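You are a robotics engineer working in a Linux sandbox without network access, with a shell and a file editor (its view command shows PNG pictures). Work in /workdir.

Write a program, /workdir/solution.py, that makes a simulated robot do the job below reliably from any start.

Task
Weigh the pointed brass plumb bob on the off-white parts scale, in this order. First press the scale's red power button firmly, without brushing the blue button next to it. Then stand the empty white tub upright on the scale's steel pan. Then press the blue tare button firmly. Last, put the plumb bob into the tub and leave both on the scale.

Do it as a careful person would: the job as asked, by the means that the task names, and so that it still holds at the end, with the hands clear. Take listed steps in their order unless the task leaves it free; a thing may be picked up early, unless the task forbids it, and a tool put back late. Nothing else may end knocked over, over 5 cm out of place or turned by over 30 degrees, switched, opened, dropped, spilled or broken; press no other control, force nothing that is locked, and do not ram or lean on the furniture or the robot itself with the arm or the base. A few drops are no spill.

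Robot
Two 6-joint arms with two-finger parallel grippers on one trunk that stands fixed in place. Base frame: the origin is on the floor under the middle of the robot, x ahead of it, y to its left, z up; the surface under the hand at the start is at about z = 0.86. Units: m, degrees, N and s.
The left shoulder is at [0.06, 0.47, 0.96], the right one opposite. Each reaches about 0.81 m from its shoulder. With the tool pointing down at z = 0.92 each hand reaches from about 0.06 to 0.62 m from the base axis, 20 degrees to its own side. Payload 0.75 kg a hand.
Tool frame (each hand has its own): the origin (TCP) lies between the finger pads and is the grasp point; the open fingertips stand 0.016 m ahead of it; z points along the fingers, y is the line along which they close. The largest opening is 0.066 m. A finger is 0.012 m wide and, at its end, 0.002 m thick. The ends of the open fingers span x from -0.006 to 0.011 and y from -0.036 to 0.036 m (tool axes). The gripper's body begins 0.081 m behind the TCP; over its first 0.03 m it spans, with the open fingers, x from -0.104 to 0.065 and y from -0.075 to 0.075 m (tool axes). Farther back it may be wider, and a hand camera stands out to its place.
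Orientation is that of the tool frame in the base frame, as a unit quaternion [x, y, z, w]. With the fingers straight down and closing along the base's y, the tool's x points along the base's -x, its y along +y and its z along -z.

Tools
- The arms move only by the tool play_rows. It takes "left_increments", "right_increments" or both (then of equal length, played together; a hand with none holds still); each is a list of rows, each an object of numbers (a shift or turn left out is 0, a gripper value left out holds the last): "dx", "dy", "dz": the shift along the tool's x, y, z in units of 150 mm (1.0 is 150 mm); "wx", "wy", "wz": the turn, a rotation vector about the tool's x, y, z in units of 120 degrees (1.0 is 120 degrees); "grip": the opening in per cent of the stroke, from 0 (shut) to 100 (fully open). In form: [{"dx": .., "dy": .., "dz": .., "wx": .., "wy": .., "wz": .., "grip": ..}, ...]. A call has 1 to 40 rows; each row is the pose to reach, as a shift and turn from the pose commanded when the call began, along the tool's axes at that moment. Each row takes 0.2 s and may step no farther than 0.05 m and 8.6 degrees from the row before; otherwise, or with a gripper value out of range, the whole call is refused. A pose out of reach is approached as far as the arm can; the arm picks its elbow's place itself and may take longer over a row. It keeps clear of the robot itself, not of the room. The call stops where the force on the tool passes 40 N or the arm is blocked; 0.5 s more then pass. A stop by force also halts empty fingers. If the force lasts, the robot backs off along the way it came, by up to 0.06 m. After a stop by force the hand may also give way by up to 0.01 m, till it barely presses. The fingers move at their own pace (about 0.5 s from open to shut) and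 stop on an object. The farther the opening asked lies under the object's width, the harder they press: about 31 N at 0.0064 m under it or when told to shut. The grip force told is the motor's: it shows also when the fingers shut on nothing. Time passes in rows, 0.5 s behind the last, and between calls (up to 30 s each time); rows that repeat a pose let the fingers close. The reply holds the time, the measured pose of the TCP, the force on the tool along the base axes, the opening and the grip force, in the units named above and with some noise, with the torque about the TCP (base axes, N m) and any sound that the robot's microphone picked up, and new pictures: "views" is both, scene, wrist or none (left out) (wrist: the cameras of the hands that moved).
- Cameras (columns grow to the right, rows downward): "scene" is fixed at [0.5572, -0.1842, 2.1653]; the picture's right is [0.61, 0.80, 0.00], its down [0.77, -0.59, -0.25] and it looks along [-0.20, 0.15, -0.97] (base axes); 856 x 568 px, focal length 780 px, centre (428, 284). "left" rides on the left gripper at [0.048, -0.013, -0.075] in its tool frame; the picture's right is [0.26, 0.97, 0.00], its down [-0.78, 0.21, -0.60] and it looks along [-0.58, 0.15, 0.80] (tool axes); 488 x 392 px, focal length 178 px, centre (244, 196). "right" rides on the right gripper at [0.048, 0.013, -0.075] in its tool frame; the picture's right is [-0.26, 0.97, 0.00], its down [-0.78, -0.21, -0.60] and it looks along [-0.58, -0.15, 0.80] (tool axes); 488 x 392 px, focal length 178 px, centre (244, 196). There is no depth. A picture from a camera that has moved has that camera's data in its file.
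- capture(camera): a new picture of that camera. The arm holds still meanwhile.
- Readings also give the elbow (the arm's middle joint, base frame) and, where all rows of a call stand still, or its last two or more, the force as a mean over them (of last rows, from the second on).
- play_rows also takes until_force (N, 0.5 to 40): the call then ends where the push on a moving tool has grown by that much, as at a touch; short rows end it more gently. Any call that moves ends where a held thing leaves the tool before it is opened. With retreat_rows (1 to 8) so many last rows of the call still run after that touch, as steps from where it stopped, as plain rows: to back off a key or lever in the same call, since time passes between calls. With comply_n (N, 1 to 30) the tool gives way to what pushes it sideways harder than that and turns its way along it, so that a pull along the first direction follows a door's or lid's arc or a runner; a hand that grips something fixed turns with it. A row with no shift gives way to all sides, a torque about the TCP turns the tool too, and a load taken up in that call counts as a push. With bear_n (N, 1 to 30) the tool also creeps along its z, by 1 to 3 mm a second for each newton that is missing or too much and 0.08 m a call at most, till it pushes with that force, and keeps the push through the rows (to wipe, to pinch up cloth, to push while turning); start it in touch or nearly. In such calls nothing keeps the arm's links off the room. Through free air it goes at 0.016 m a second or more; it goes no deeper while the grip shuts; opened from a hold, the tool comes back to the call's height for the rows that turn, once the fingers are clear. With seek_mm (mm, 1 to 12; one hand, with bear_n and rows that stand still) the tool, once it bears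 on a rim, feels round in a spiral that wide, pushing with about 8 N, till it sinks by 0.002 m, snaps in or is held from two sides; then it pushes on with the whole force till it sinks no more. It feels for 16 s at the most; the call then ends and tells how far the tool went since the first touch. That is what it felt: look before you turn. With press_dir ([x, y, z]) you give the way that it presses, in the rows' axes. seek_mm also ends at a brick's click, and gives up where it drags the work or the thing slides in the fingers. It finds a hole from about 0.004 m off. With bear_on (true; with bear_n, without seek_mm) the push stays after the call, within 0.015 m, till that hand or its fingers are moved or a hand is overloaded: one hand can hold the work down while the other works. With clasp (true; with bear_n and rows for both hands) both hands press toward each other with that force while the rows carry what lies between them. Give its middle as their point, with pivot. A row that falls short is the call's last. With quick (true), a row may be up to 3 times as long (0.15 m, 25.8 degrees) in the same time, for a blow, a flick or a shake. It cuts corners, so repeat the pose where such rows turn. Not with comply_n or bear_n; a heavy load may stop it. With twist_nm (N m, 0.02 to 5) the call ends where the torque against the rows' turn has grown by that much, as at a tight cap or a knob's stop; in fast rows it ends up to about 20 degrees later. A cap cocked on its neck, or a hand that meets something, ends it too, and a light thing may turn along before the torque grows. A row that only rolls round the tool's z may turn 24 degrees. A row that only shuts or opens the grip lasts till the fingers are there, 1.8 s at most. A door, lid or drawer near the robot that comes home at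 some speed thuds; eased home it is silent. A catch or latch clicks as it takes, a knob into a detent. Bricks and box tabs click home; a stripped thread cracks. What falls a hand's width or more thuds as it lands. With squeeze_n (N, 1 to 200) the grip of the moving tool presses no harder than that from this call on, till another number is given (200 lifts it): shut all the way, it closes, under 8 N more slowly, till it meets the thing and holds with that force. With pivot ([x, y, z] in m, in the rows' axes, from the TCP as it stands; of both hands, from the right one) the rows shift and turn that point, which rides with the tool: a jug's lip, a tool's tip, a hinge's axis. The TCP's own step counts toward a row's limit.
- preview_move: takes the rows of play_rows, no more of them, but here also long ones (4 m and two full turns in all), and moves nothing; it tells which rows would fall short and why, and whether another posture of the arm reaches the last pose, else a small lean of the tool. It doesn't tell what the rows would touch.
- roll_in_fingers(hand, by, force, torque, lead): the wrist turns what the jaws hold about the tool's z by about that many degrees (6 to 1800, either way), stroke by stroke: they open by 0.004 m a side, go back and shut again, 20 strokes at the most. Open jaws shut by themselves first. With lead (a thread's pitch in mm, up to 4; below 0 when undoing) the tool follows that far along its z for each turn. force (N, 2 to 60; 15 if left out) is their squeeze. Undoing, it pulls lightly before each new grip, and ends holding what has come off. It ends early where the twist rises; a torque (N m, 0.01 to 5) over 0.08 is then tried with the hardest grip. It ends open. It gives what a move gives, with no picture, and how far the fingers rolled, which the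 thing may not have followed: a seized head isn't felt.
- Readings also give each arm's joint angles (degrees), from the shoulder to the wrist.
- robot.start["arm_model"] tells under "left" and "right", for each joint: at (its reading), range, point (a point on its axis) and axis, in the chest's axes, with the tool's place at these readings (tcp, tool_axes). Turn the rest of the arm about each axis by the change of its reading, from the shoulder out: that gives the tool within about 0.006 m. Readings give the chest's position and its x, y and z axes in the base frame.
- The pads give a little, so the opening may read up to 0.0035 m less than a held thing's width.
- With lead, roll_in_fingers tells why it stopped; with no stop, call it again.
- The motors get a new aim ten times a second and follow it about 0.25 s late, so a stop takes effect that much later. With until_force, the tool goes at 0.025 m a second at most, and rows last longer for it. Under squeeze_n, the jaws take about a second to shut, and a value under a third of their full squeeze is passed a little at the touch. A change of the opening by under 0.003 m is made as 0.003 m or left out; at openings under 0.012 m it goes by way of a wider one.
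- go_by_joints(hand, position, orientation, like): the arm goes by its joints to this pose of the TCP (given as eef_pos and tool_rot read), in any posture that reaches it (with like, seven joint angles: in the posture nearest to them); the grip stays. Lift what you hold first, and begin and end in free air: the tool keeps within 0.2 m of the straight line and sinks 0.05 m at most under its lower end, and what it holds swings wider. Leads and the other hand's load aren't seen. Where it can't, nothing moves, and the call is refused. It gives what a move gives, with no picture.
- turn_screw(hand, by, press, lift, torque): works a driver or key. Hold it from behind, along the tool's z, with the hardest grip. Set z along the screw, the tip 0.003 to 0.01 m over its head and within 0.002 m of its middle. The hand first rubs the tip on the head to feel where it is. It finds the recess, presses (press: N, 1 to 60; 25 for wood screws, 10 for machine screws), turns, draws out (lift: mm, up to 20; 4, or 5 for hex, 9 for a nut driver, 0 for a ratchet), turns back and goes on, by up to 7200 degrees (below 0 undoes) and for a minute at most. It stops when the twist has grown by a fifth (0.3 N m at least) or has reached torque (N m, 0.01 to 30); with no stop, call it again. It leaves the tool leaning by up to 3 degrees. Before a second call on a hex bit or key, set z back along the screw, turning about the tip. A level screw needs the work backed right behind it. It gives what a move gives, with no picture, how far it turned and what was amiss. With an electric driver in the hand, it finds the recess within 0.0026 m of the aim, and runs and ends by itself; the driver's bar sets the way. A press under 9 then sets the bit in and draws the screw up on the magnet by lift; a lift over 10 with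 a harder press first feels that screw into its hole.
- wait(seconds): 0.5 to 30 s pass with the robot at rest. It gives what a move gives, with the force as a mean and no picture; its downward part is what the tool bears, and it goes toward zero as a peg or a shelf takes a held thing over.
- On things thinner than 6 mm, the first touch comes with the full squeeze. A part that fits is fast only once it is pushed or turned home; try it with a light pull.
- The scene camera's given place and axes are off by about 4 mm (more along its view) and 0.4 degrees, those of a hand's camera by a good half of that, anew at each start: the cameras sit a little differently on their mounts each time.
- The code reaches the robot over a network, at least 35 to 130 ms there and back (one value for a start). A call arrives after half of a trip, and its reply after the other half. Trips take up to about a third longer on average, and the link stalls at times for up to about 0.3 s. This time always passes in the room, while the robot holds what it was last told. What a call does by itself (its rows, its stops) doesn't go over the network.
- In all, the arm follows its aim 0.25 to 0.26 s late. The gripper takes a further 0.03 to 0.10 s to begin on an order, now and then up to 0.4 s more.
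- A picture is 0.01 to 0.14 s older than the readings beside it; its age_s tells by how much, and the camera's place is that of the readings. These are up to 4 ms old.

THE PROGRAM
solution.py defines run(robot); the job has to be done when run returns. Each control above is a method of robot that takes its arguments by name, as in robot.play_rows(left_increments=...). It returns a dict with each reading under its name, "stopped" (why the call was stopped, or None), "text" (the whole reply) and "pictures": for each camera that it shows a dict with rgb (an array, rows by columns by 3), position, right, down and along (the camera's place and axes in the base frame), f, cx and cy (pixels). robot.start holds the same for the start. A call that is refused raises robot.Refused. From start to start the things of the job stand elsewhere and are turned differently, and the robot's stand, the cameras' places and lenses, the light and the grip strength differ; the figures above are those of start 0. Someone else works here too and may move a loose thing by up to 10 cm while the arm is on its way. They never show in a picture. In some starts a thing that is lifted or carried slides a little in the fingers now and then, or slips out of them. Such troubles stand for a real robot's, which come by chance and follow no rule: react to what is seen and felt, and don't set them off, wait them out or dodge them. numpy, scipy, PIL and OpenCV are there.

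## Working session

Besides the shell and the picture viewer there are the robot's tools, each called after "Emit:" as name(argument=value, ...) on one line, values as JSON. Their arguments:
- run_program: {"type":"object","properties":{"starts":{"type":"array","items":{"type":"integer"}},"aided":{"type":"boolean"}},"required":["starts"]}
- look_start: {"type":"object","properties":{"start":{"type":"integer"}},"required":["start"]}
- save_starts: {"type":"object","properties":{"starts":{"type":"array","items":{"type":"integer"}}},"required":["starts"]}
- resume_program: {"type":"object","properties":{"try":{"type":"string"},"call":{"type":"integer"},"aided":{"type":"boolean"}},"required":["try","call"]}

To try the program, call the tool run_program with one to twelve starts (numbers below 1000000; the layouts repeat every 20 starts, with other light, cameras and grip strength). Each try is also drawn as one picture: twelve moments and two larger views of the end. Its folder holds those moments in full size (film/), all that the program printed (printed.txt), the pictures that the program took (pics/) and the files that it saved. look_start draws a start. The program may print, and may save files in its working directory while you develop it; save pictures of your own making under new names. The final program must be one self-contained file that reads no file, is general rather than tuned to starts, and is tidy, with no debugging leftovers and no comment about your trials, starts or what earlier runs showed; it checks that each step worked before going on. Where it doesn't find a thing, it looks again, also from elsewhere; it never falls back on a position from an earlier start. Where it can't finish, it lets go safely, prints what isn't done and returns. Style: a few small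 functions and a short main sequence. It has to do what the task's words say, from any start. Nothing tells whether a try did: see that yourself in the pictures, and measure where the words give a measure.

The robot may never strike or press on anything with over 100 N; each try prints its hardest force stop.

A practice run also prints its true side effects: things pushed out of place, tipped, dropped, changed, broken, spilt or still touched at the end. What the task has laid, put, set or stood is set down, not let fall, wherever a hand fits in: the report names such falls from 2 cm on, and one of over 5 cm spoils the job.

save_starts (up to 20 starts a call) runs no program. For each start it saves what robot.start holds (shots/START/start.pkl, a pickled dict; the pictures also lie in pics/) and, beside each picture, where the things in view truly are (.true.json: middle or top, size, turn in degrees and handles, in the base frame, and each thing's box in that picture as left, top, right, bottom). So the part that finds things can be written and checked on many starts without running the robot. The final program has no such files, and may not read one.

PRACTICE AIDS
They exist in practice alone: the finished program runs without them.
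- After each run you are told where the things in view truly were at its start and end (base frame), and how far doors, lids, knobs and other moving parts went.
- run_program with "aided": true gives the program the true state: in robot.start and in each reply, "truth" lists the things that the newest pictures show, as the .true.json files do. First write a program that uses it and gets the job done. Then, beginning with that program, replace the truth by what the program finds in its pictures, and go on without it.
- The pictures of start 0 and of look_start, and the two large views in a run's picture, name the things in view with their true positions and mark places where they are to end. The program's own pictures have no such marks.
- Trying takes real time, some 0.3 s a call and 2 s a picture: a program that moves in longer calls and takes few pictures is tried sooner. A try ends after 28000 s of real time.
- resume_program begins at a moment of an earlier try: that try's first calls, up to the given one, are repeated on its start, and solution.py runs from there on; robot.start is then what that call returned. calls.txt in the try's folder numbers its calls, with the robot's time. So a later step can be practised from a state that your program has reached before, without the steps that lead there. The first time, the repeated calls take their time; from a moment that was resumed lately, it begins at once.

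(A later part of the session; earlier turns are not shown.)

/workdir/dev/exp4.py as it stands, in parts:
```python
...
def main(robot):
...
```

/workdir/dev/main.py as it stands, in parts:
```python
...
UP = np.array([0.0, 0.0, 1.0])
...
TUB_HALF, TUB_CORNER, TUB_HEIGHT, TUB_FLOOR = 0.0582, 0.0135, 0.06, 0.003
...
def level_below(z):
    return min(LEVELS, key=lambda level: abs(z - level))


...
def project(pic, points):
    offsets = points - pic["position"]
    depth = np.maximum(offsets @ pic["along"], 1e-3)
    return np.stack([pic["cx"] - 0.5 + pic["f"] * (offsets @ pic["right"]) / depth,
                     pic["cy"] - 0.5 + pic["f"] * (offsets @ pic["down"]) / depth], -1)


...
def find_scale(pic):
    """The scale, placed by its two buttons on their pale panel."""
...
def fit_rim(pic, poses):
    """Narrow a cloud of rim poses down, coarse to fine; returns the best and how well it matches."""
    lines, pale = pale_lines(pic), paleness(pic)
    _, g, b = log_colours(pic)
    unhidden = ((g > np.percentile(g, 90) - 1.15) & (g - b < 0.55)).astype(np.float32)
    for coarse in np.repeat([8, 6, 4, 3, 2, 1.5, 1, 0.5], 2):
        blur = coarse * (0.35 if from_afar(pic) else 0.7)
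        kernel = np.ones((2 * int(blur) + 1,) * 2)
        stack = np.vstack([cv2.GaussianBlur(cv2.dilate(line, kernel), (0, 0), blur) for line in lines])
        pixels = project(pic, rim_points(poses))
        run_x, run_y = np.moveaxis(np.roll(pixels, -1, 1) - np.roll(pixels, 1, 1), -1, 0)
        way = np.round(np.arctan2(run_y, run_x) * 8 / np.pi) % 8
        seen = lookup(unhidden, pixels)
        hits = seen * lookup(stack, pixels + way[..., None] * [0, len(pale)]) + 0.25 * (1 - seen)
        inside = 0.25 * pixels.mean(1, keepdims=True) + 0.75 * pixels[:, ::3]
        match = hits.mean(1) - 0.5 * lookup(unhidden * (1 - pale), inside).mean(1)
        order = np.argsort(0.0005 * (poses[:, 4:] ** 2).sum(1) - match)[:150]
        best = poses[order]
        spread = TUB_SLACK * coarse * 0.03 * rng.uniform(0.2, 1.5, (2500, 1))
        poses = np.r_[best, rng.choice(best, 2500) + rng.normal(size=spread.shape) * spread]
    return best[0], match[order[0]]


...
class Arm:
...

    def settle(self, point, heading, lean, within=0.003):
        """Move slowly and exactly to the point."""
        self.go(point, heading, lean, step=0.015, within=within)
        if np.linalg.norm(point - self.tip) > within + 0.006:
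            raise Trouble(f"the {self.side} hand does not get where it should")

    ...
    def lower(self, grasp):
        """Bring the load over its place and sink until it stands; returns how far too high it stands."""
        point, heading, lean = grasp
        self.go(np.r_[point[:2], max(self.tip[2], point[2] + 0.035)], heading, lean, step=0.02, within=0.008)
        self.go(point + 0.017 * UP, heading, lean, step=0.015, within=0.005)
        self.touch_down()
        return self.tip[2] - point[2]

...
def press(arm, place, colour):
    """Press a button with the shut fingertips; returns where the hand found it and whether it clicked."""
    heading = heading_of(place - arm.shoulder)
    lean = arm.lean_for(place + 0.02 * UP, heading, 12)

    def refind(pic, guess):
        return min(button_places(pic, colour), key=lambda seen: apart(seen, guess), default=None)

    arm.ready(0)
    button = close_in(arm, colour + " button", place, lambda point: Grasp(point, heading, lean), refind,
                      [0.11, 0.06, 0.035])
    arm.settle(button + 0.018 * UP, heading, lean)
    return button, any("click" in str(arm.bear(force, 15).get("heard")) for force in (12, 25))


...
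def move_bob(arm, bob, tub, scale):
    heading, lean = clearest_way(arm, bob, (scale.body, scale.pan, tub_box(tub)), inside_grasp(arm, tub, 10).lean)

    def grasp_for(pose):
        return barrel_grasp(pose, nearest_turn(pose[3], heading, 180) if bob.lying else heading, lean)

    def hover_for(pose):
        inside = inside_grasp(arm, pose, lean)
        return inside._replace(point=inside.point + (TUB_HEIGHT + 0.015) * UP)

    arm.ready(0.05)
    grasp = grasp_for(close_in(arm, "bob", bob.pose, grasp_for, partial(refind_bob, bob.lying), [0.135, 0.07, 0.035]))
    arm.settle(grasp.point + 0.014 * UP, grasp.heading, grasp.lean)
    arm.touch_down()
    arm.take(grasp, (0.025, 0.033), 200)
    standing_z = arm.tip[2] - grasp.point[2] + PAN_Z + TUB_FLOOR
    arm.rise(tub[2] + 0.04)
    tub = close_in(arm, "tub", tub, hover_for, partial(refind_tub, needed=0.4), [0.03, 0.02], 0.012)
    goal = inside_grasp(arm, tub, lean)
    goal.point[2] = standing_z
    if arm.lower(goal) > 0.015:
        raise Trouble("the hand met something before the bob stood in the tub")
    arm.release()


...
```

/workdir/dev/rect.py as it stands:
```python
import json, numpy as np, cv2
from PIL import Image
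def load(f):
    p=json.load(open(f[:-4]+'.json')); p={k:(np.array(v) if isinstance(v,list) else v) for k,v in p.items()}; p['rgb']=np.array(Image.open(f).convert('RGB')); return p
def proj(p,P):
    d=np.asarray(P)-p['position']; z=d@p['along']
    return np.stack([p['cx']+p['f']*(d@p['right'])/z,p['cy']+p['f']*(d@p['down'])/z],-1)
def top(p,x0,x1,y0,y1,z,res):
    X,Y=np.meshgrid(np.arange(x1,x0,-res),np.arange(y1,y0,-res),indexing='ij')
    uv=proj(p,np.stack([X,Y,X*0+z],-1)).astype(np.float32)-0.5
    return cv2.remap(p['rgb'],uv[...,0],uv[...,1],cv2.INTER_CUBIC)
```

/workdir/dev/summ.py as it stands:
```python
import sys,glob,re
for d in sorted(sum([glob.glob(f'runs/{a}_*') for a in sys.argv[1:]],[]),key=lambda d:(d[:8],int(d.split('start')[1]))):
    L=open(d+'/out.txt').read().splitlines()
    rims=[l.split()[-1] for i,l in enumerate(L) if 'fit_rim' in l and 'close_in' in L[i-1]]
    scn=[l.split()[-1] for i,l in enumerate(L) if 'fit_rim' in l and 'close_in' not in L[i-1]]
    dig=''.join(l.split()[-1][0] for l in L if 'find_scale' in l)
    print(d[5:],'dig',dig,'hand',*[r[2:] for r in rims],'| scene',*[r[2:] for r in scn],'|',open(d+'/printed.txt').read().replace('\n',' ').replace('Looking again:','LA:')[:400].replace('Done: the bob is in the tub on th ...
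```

```bash
cd /workdir; cat > /tmp/v.py <<'E'
import sys; sys.path.insert(0,'dev')
import numpy as np, cv2, main as M
from rect import load
ims=[]
for n in ('006','028','046','075'):
    p=load(f'runs/018_start236/pics/{n}_scene.png'); s=M.find_scale(p)
    c=M.project(p,s.red+np.array([0,0.04,0])).astype(int)
    im=p['rgb'][c[1]-50:c[1]+50,c[0]-50:c[0]+50]
    ims.append(cv2.resize(im,None,fx=4,fy=4,interpolation=cv2.INTER_CUBIC)); print(n,s.digits)
cv2.imwrite('pics/v.png',np.hstack(ims)[...,::-1])
E
python3 /tmp/v.py
```

```text
006 0
028 0
046 1
075 2
```

View /workdir/pics/v.png

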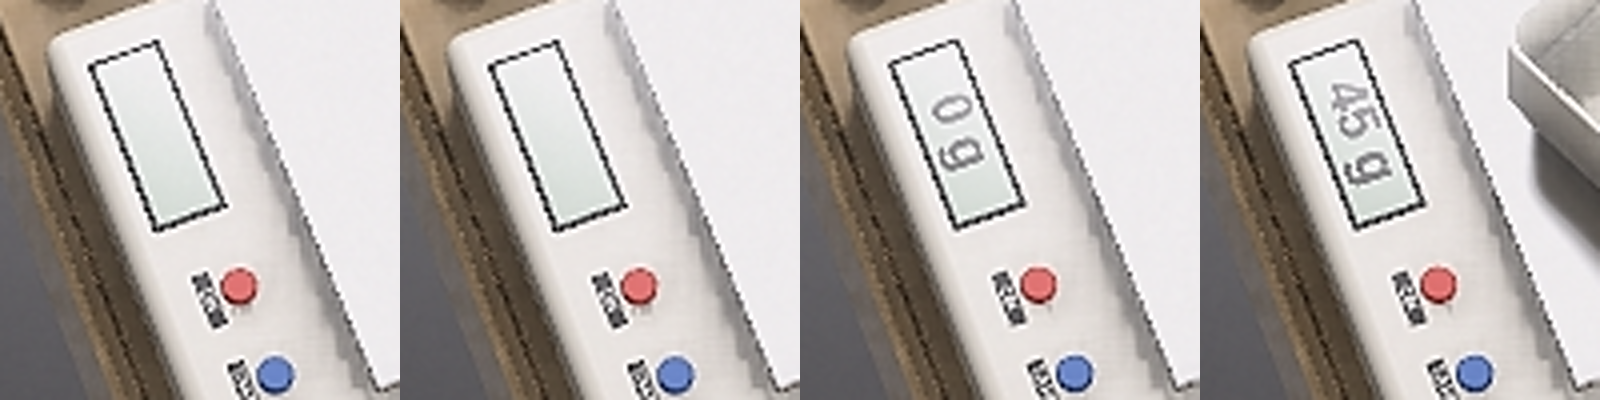

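```bash
cd /workdir; cat > dev/settles.py <<'E'
import sys,glob,re,numpy as np
out=[]
for d in sorted(sum([glob.glob(f'runs/{a}_*') for a in sys.argv[1:]],[])):
    L=open(d+'/out.txt').read().splitlines(); cur=None
    for l in L:
        m=re.match(r'([\d.]+) (.) (go<\S+) (\d+) \[(.*?)\] err \[(.*?)\]',l)
        if not m: cur=None; continue
        tip=np.array(m[5].split(),float); e=np.array(m[6].split(),float); aim=tip-e/1000
        if cur and cur['who']==m[3] and np.linalg.norm(cur['aim']-aim)<0.0005: cur['e'].append(e)
        else: cur=dict(d=d[5:],who=m[3],aim=aim,e=[e],side=m[2],t=m[1]); out.append(cur)
import collections
for who in sorted({c['who'] for c in out}):
    C=[c for c in out if c['who']==who]
    print(who,len(C),sorted(collections.Counter(len(c['e']) for c in C).items()),'minz %.1f'%min(e[2] for c in C for e in c['e'][1:] or [[0,0,0]]))
for c in out:
    if len(c['e'])>=4: print(c['d'],c['t'],c['side'],c['who'],c['aim'].round(2),' '.join(str(e.round().astype(int).tolist()).replace(' ','') for e in c['e']))
E
python3 dev/settles.py 013 014 015 016 017 018; python3 dev/summ.py 013 014 015 016 017 018 | awk '{print $1,$3}' | tr '\n' ';'
```

```text
go<close_in<move_bob 179 [(1, 147), (2, 32)] minz -9.9
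go<close_in<move_tub 96 [(1, 95), (2, 1)] minz -2.5
go<close_in<press 198 [(1, 192), (2, 6)] minz -4.8
go<lower<move_bob 52 [(1, 33), (2, 9), (3, 5), (4, 4), (5, 1)] minz -13.6
go<lower<move_tub 54 [(1, 22), (2, 27), (3, 2), (5, 2), (6, 1)] minz -11.2
go<lower<park 8 [(1, 2), (2, 6)] minz -0.9
go<park<park 287 [(1, 287)] minz 0.0
go<ready<move_bob 47 [(1, 47)] minz 0.0
go<ready<move_tub 33 [(1, 33)] minz 0.0
go<ready<park 287 [(1, 287)] minz 0.0
go<ready<press 66 [(1, 66)] minz 0.0
go<ready<views 85 [(1, 85)] minz 0.0
go<rise<move_bob 30 [(1, 10), (2, 20)] minz -1.0
go<rise<move_tub 27 [(1, 15), (2, 12)] minz -1.4
go<rise<park 146 [(1, 40), (2, 106)] minz -11.7
go<settle<move_bob 9 [(1, 8), (2, 1)] minz -1.5
go<settle<move_tub 6 [(1, 4), (3, 1), (6, 1)] minz -5.0
go<settle<press 66 [(1, 29), (2, 21), (3, 10), (4, 3), (5, 1), (6, 2)] minz -14.5
go<settle<take 46 [(1, 39), (2, 5), (5, 1), (6, 1)] minz -2.4
go<views<<genexpr> 128 [(1, 128)] minz 0.0
013_start41 116.0 l go<lower<move_bob [0.43 0.1  0.95] [2,-1,-5] [0,0,-12] [-1,1,-7] [0,0,0]
013_start48 456.1 r go<settle<press [0.35 0.02 0.93] [-2,-2,-2] [-1,-1,-4] [0,-1,-4] [1,1,-2]
013_start56 85.8 r go<settle<press [0.25 0.08 0.93] [0,-3,-6] [1,0,-5] [0,0,-5] [0,1,-2]
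014_start200 18.3 r go<settle<press [0.3  0.01 0.93] [-1,-2,-3] [0,0,-4] [1,0,-3] [1,1,-3] [0,1,-3] [-1,0,-5]
014_start200 117.2 l go<lower<move_bob [0.44 0.05 0.94] [1,0,-12] [0,0,-11] [-2,1,-4] [0,0,1]
014_start209 64.5 r go<lower<move_tub [ 0.56 -0.05  0.99] [3,-1,10] [0,3,-8] [0,0,-11] [0,0,-8] [0,-1,-2]
014_start216 55.8 r go<lower<move_tub [0.41 0.1  0.97] [1,2,5] [1,-1,-8] [1,-1,-11] [0,-2,-11] [0,-1,-8] [-1,2,0]
014_start217 154.1 l go<settle<take [0.3  0.19 0.87] [2,2,-2] [2,2,-2] [-3,2,-2] [-4,0,-2] [-2,0,-1]
015_start206 48.8 r go<lower<move_tub [ 0.45 -0.07  0.97] [0,0,-7] [0,0,-8] [0,-1,-7] [0,-1,-7] [0,-1,2]
015_start207 113.7 l go<lower<move_bob [0.39 0.05 0.95] [4,-4,-3] [0,0,-12] [0,0,-8] [-1,0,-2]
015_start210 18.2 r go<settle<press [0.31 0.01 0.93] [-1,-4,-7] [0,0,-3] [0,1,-3] [0,1,-3] [0,1,-3] [-1,-1,-4]
015_start214 92.1 l go<settle<take [0.38 0.2  0.86] [0,-2,3] [0,-2,3] [0,-2,3] [0,-1,3] [0,-1,3] [0,-1,3]
018_start220 40.7 r go<settle<move_tub [ 0.43 -0.24  0.89] [-1,-1,-3] [1,1,-3] [1,0,-4] [-1,-2,-5] [-2,-3,-3] [-2,-1,-2]
018_start220 122.1 l go<lower<move_bob [0.44 0.05 0.94] [2,2,-5] [0,-1,-6] [-1,0,-6] [-2,1,-5] [0,-1,-3]
018_start229 92.1 r go<settle<press [ 0.4  -0.08  0.93] [-2,0,-4] [0,-2,-4] [0,0,-3] [0,0,-1]
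018_start236 18.5 r go<settle<press [0.25 0.12 0.93] [0,-1,-4] [2,2,-6] [0,-1,-14] [0,-3,-9] [0,0,2]
018_start237 134.7 l go<lower<move_bob [0.38 0.04 0.95] [1,-1,10] [0,0,9] [0,0,6] [-1,-1,-1]
013_start41 01213;013_start45 01213;013_start48 NN0NNN0NNNNNNNN0NNNNNNN0NNNN0NNNNN0NNNNNNNNNNNNNNNN0NNNNNNNNNN0NNNNNNNNN0NNNNNNNN1NNNNNNNNNNNNNNNNNNNNN0NNNNNNNNNNNNNNNNNNNNNN0NNNNNN1;013_start56 01213;014_start48 NNNNNNNNNNNNNNNNNN;014_start200 01213;014_start201 01213;014_start209 011213;014_start216 01213;014_start217 0121113;015_start202 01213;015_start203 011213;015_start204 01213;015_start205 01213;015_start206 01213;015_start207 01213;015_start208 01213;015_start210 01213;015_start211 0121111111111111;015_start212 012113;015_start213 01213;015_start214 01213;016_start200 0112133333333333;016_start202 0121113;016_start203 0121113;016_start209 0121111111111111;016_start211 0121333333333333;016_start216 011213;017_start201 0112213;017_start205 0122111113;017_start215 0111213;017_start218 011213;017_start219 011213;018_start205 01213;018_start211 01213;018_start220 01213;018_start229 011213;018_start236 0012111113;018_start237 011213;
```

```bash
cd /workdir; cat > solution.py <<'E'
import cv2, numpy as np
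def run(robot):
    print(robot.start.get("text"))
    def shot(n):
        for cam in ("scene","right"):
            p=robot.capture(camera=cam)["pictures"][cam]; cv2.imwrite(f"s{n}_{cam}.png",p["rgb"][...,::-1])
    shot(0)
    from scipy.spatial.transform import Rotation as R
    rot=R.from_quat(robot.start["right_tool_rot"])
    r=robot.play_rows(right_increments=[{}]*15,bear_n=12,press_dir=rot.inv().apply([0,0,-1]).tolist()); print(r["text"])
    shot(1)
E
```

```text
(no output)
```

Emit:
resume_program(try="018_start236", call=17)

```text
start 236: the program ran to its end; ended at 26 s after 5 calls; force stops 0; side effects: scale power is still touched; picture: runs/019_start236/film.png
truly, at the start (base frame, m): scale power button middle [0.25, 0.115, 0.908], slid to -0.0 (shut 0.0, open 0.003); weighing tub middle [0.36, -0.143, 0.89], turned -16.0 degrees; scale top [0.385, 0.15, 0.924], turned -90.0 degrees; scale tare button middle [0.25, 0.072, 0.908], slid to -0.0 (shut 0.0, open 0.003); plumb bob middle [0.239, 0.314, 0.885], turned 93.0 degrees; scale pan middle [0.385, 0.15, 0.921], slid to -0.0 (shut -0.002, open 0.01); parts scale middle [0.35, 0.15, 0.882], turned -90.0 degrees; pine offcut middle [0.57, -0.07, 0.879], turned -88.0 degrees; subfloor sample middle [0.57, -0.18, 0.879], turned -90.0 degrees; filled panel middle [0.615, 0.16, 0.869], turned -90.0 degrees
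truly, at the end (base frame, m): scale power button middle [0.25, 0.115, 0.905], slid to 0.003 (shut 0.0, open 0.003); weighing tub middle [0.36, -0.143, 0.89], turned -16.0 degrees; scale top [0.385, 0.15, 0.924], turned -90.0 degrees; scale tare button middle [0.25, 0.072, 0.909], slid to -0.0 (shut 0.0, open 0.003); plumb bob middle [0.239, 0.314, 0.885], turned 93.0 degrees; parts scale middle [0.35, 0.15, 0.882], turned -90.0 degrees; scale pan middle [0.385, 0.15, 0.921], slid to -0.0 (shut -0.002, open 0.01); filled panel middle [0.615, 0.16, 0.869], turned -90.0 degrees; pine offcut middle [0.57, -0.07, 0.879], turned -88.0 degrees; marked drawer front middle [0.55, 0.53, 0.869], turned -88.0 degrees; subfloor sample middle [0.57, -0.18, 0.879], turned -90.0 degrees; hanging cleat middle [0.55, 0.91, 0.88], turned -90.0 degrees
truly, parts that move: scale power button slides from 0 (shut) to 3 (open) mm: -0 at the start, -0 to 3 on the way, 3 at the end; scale tare button slides from 0 (shut) to 3 (open) mm: -0 at the start, -0 to -0 on the way, -0 at the end; scale pan slides from -2 (shut) to 10 (open) mm: -0 at the start, -0 to -0 on the way, -0 at the end
time: 21.5
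left_eef_pos: [0.251, 0.6652, 1.0963]
left_tool_rot: [-0.383, 0.924, -0.009, 0.004]
left_force: [-1.1, -1.3, 0.1]
left_moment: [-0.11, 0.06, 0.0]
left_width: 0.0659
left_finger_force: 0.1
left_joint angles: [-46.4, -15.9, 0.0, 100.0, 1.1, 96.1, -1.2]
left_elbow: [0.043, 0.452, 1.2648]
right_eef_pos: [0.2472, 0.121, 0.9456]
right_tool_rot: [-0.584, 0.796, 0.095, 0.129]
right_force: [8.9, 28.6, 1.8]
right_moment: [-0.37, 0.05, 0.01]
right_width: 0.0
right_finger_force: 16.3
right_joint angles: [72.4, 45.9, 0.0, 42.3, 0.0, 73.3, -0.2]
right_elbow: [0.138, -0.2251, 1.126]
right joints allow a turn about the tool's z of: [170.0, -170.0]
chest position: [0.0001, -0.0001, 0.96]
chest axes: [[1.0, 0.0, 0.0], [0.0, 1.0, 0.0], [0.0, 0.0, 1.0]]
time: 25.4
left_eef_pos: [0.2511, 0.6654, 1.0962]
left_tool_rot: [-0.383, 0.924, -0.009, 0.004]
left_force: [-0.8, -1.6, 0.2]
left_mean force: [-0.89, -1.51, 0.09]
left_moment: [-0.07, 0.08, -0.04]
left_width: 0.0659
left_finger_force: 0.0
left_joint angles: [-46.4, -15.9, 0.0, 99.9, 1.1, 96.0, -1.2]
left_elbow: [0.043, 0.452, 1.2648]
right_eef_pos: [0.249, 0.1256, 0.9274]
right_tool_rot: [-0.58, 0.792, 0.112, 0.153]
right_force: [4.8, 13.9, 16.3]
right_mean force: [7.93, 24.65, 9.89]
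right_moment: [-0.66, 0.1, 0.0]
right_width: 0.0
right_finger_force: 16.4
right_joint angles: [72.4, 44.1, 0.0, 50.0, 0.0, 64.2, -0.1]
right_elbow: [0.136, -0.2301, 1.134]
right joints allow a turn about the tool's z of: [170.0, -170.0]
chest position: [-0.0, -0.0003, 0.96]
chest axes: [[1.0, 0.0, 0.0001], [0.0, 1.0, 0.0002], [-0.0001, -0.0002, 1.0]]
heard: click
```

```bash
cd /workdir; python3 - <<'E'
import cv2,numpy as np
d='runs/019_start236/'
a=[cv2.imread(d+f's{n}_right.png') for n in (0,1)]
s=[cv2.imread(d+f's{n}_scene.png') for n in (0,1)]
top=np.hstack([cv2.resize(x,None,fx=1.5,fy=1.5) for x in a])
bot=np.hstack([cv2.resize(x[0:294,330:696],(732,588)) for x in s])
cv2.imwrite('pics/v.png',np.vstack([top,bot]))
E
```

```text
(no output)
```

View /workdir/pics/v.png

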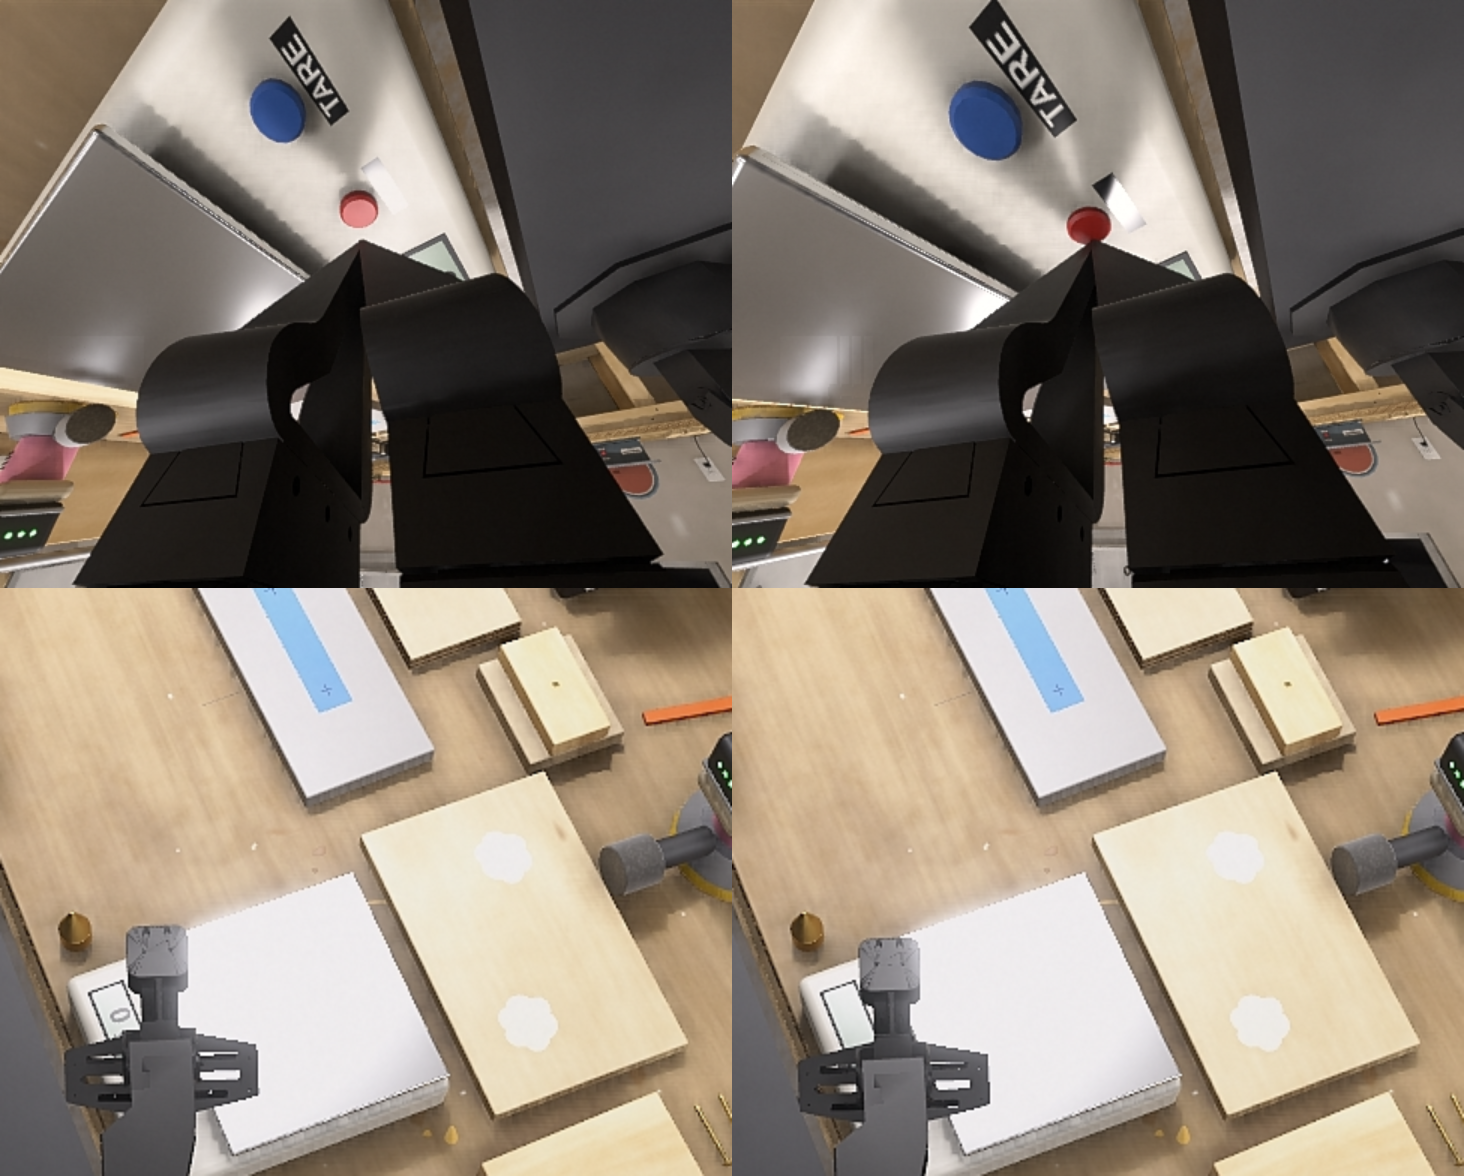

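```bash
cd /workdir; cat > dev/presses.py <<'E'
import sys,glob,re,numpy as np
R=[]
for d in sorted(sum([glob.glob(f'runs/{a}_*') for a in sys.argv[1:]],[])):
    L=open(d+'/out.txt').read().splitlines(); n=0
    for i,l in enumerate(L):
        m=re.match(r'([\d.]+) (.) go<settle<press (\d+) \[(.*?)\] err \[(.*?)\]',l)
        if m:
            tip=np.array(m[4].split(),float); e=np.array(m[5].split(),float); aim=tip-e/1000; n+=1; low=min(low,tip[2]) if n>1 else tip[2]
        m=re.match(r'([\d.]+) (.) bear<\S*press (\d+) \[(.*?)\].*F \[(.*?)\](.*)',l)
        if m:
            p=np.array(m[4].split(),float); R.append((d[5:],n,e,(p-aim)[:2]*1000,p[2],low,m[5],m[6])); n=0
E_=np.array([r[3] for r in R]); print(len(R),'final xy err mean',E_.mean(0),'norm pct',np.percentile(np.hypot(*E_.T),[50,75,90,100]))
print('pressed z',np.percentile([r[4] for r in R],[0,50,100]),'lowest hover',np.sort([r[5] for r in R])[:5], 'noclick',[r[0] for r in R if 'click' not in r[7]])
for k in range(0,7):
    X=[np.hypot(*r[3]) for r in R if r[1]==k]
    if X: print(k,len(X),np.mean(X).round(1),np.max(X).round(1))
for r in sorted(R,key=lambda r:-np.hypot(*r[3]))[:6]: print(r[0],r[1],r[2],r[3].round(1),r[4:])
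E
python3 dev/presses.py 013 014 015 016 017 018
```

```text
66 final xy err mean [1.41212121 2.56818182] norm pct [3.52200451 4.85283291 5.72460496 6.30713881]
pressed z [0.9056  0.90945 0.9115 ] lowest hover [0.9125 0.92   0.9204 0.9204 0.9211] noclick []
1 29 1.3 2.9
2 21 4.7 6.3
3 10 5.1 6.3
4 3 4.4 5.3
5 1 6.0 6.0
6 2 2.6 3.9
013_start41 2 [-0.1  0.2 -2.8] [2.7 5.7] (np.float64(0.909), np.float64(0.9217), '3.0, 7.6, 16.9', ' click')
015_start213 3 [ 1.3  0.9 -0.5] [3.  5.5] (np.float64(0.9089), np.float64(0.9232), '1.1, 3.6, 17.6', ' click')
015_start206 3 [ 1.8  0.7 -1.7] [4.5 4.3] (np.float64(0.9065), np.float64(0.9215), '0.6, -0.6, 16.6', ' click')
013_start48 3 [ 0.1  0.5 -2.1] [2.8 5.5] (np.float64(0.911), np.float64(0.9215), '3.1, 3.5, 17.3', ' click')
013_start48 2 [ 0.2 -0.   0.1] [3.  5.2] (np.float64(0.9111), np.float64(0.9231), '3.9, 5.5, 18.2', ' click')
018_start236 5 [0.5 0.4 2.5] [2.4 5.5] (np.float64(0.9115), np.float64(0.9125), '6.5, 16.9, 16.5', ' click')
```

```bash
cd /workdir; cat >> dev/settles.py <<'E'
for who in ('go<settle<press','go<settle<move_tub','go<settle<move_bob','go<settle<take'):
    F=np.array([c['e'][0] for c in out if c['who']==who])
    if len(F): print(who,'first xy',np.percentile(np.hypot(F[:,0],F[:,1]),[50,75,90,100]).round(1),'z',np.percentile(F[:,2],[0,10,50,90,100]).round(1),'mean',F.mean(0).round(1))
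E
python3 dev/settles.py 013 014 015 016 017 018 | tail -4
```

```text
go<settle<press first xy [2.3 3.1 4.1 4.7] z [-7.  -5.7 -2.4 -0.4  0.7] mean [-1.2 -1.4 -2.9]
go<settle<move_tub first xy [0.8 1.3 1.4 1.5] z [-3.  -2.8 -0.4  0.1  0.3] mean [-0.2 -0.1 -1. ]
go<settle<move_bob first xy [0.9 1.5 2.4 6. ] z [-6.2 -2.9 -0.7  0.5  2. ] mean [-0.7  0.1 -1.1]
go<settle<take first xy [1.  1.8 2.6 5.6] z [-7.  -2.4 -0.1  2.   3. ] mean [-0.2 -0.2 -0.2]
```

```bash
cd /workdir; cp dev/main.py dev/main_v3.py; python3 - <<'E'
s=open('dev/main.py').read()
def rep(a,b):
    global s
    assert s.count(a)==1,(a,s.count(a)); s=s.replace(a,b)
rep('''    unhidden = ((g > np.percentile(g, 90) - 1.15) & (g - b < 0.55)).astype(np.float32)
''','''    unhidden = ((g > np.percentile(g, 90) - 1.15) & (g - b < 0.55)).astype(np.float32)
    rim_z = level_below(poses[:, 2].mean() - TUB_HEIGHT) + TUB_HEIGHT
''')
rep('''        order = np.argsort(0.0005 * (poses[:, 4:] ** 2).sum(1) - match)[:150]
''','''        oddness = 0.0005 * (poses[:, 4:] ** 2).sum(1) + 500 * (poses[:, 2] - rim_z) ** 2
        order = np.argsort(oddness - match)[:150]
''')
rep("needed=0.4)","needed=0.32)")
rep("def settle(self, point, heading, lean, within=0.003):","def settle(self, point, heading, lean, within=0.005):")
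rep("arm.settle(button + 0.018 * UP, heading, lean)","arm.settle(button + 0.022 * UP, heading, lean, 0.009)")
rep("heading, lean, step=0.015, within=0.005)","heading, lean, step=0.015, within=0.007)")
open('dev/main.py','w').write(s)
E
python3 dev/tubeval.py main; sed -i 's/if o\[.z.\]: f=.*/pass/' dev/overeval.py; python3 dev/overeval.py ""
```

```text
main
  near140       missed 0/13 true 0.73 0.78 0.80 0.81 med 0.85 false 0.54 0.51 0.44 0.43 start9
  near70        missed 0/13 true 0.65 0.68 0.69 0.72 med 0.74 false 0.57 0.50 0.46 0.45 start10
  over          missed 0/30 true 0.46 0.51 0.53 0.53 med 0.60 false 0.50 0.48 0.46 0.46 start44/089
  scene_pan     missed 0/21 true 0.61 0.66 0.69 0.69 med 0.80 false 0.52 0.51 0.51 0.49 start9
  scene_table   missed 0/24 true 0.57 0.75 0.76 0.77 med 0.83 false 0.45 0.45 0.43 0.43 start49
  survey_left   missed 17/20 true 0.46 0.52 0.53 med 0.52 false 0.51 0.48 0.45 0.45 shot109
  survey_pan    missed 4/6 true 0.57 0.62 med 0.59 false 0.47 0.47 0.45 0.41 start56/120
  survey_right  missed 0/20 true 0.65 0.67 0.72 0.72 med 0.79 false 0.51 0.49 0.48 0.48 shot110
main bias [ 0.6 -0.1 -0.8] err [ 4.9  8.4 11.1 38. ] z [-8. -5.  3.  5.] score [0.26 0.45 0.58] ['start218/061 38', 'start214/095 14', 'start236/198 12', 'start214/092 12']
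```

```bash
cd /workdir; cat dev/main.py dev/wrap.py > solution.py
```

```text
(no output)
```

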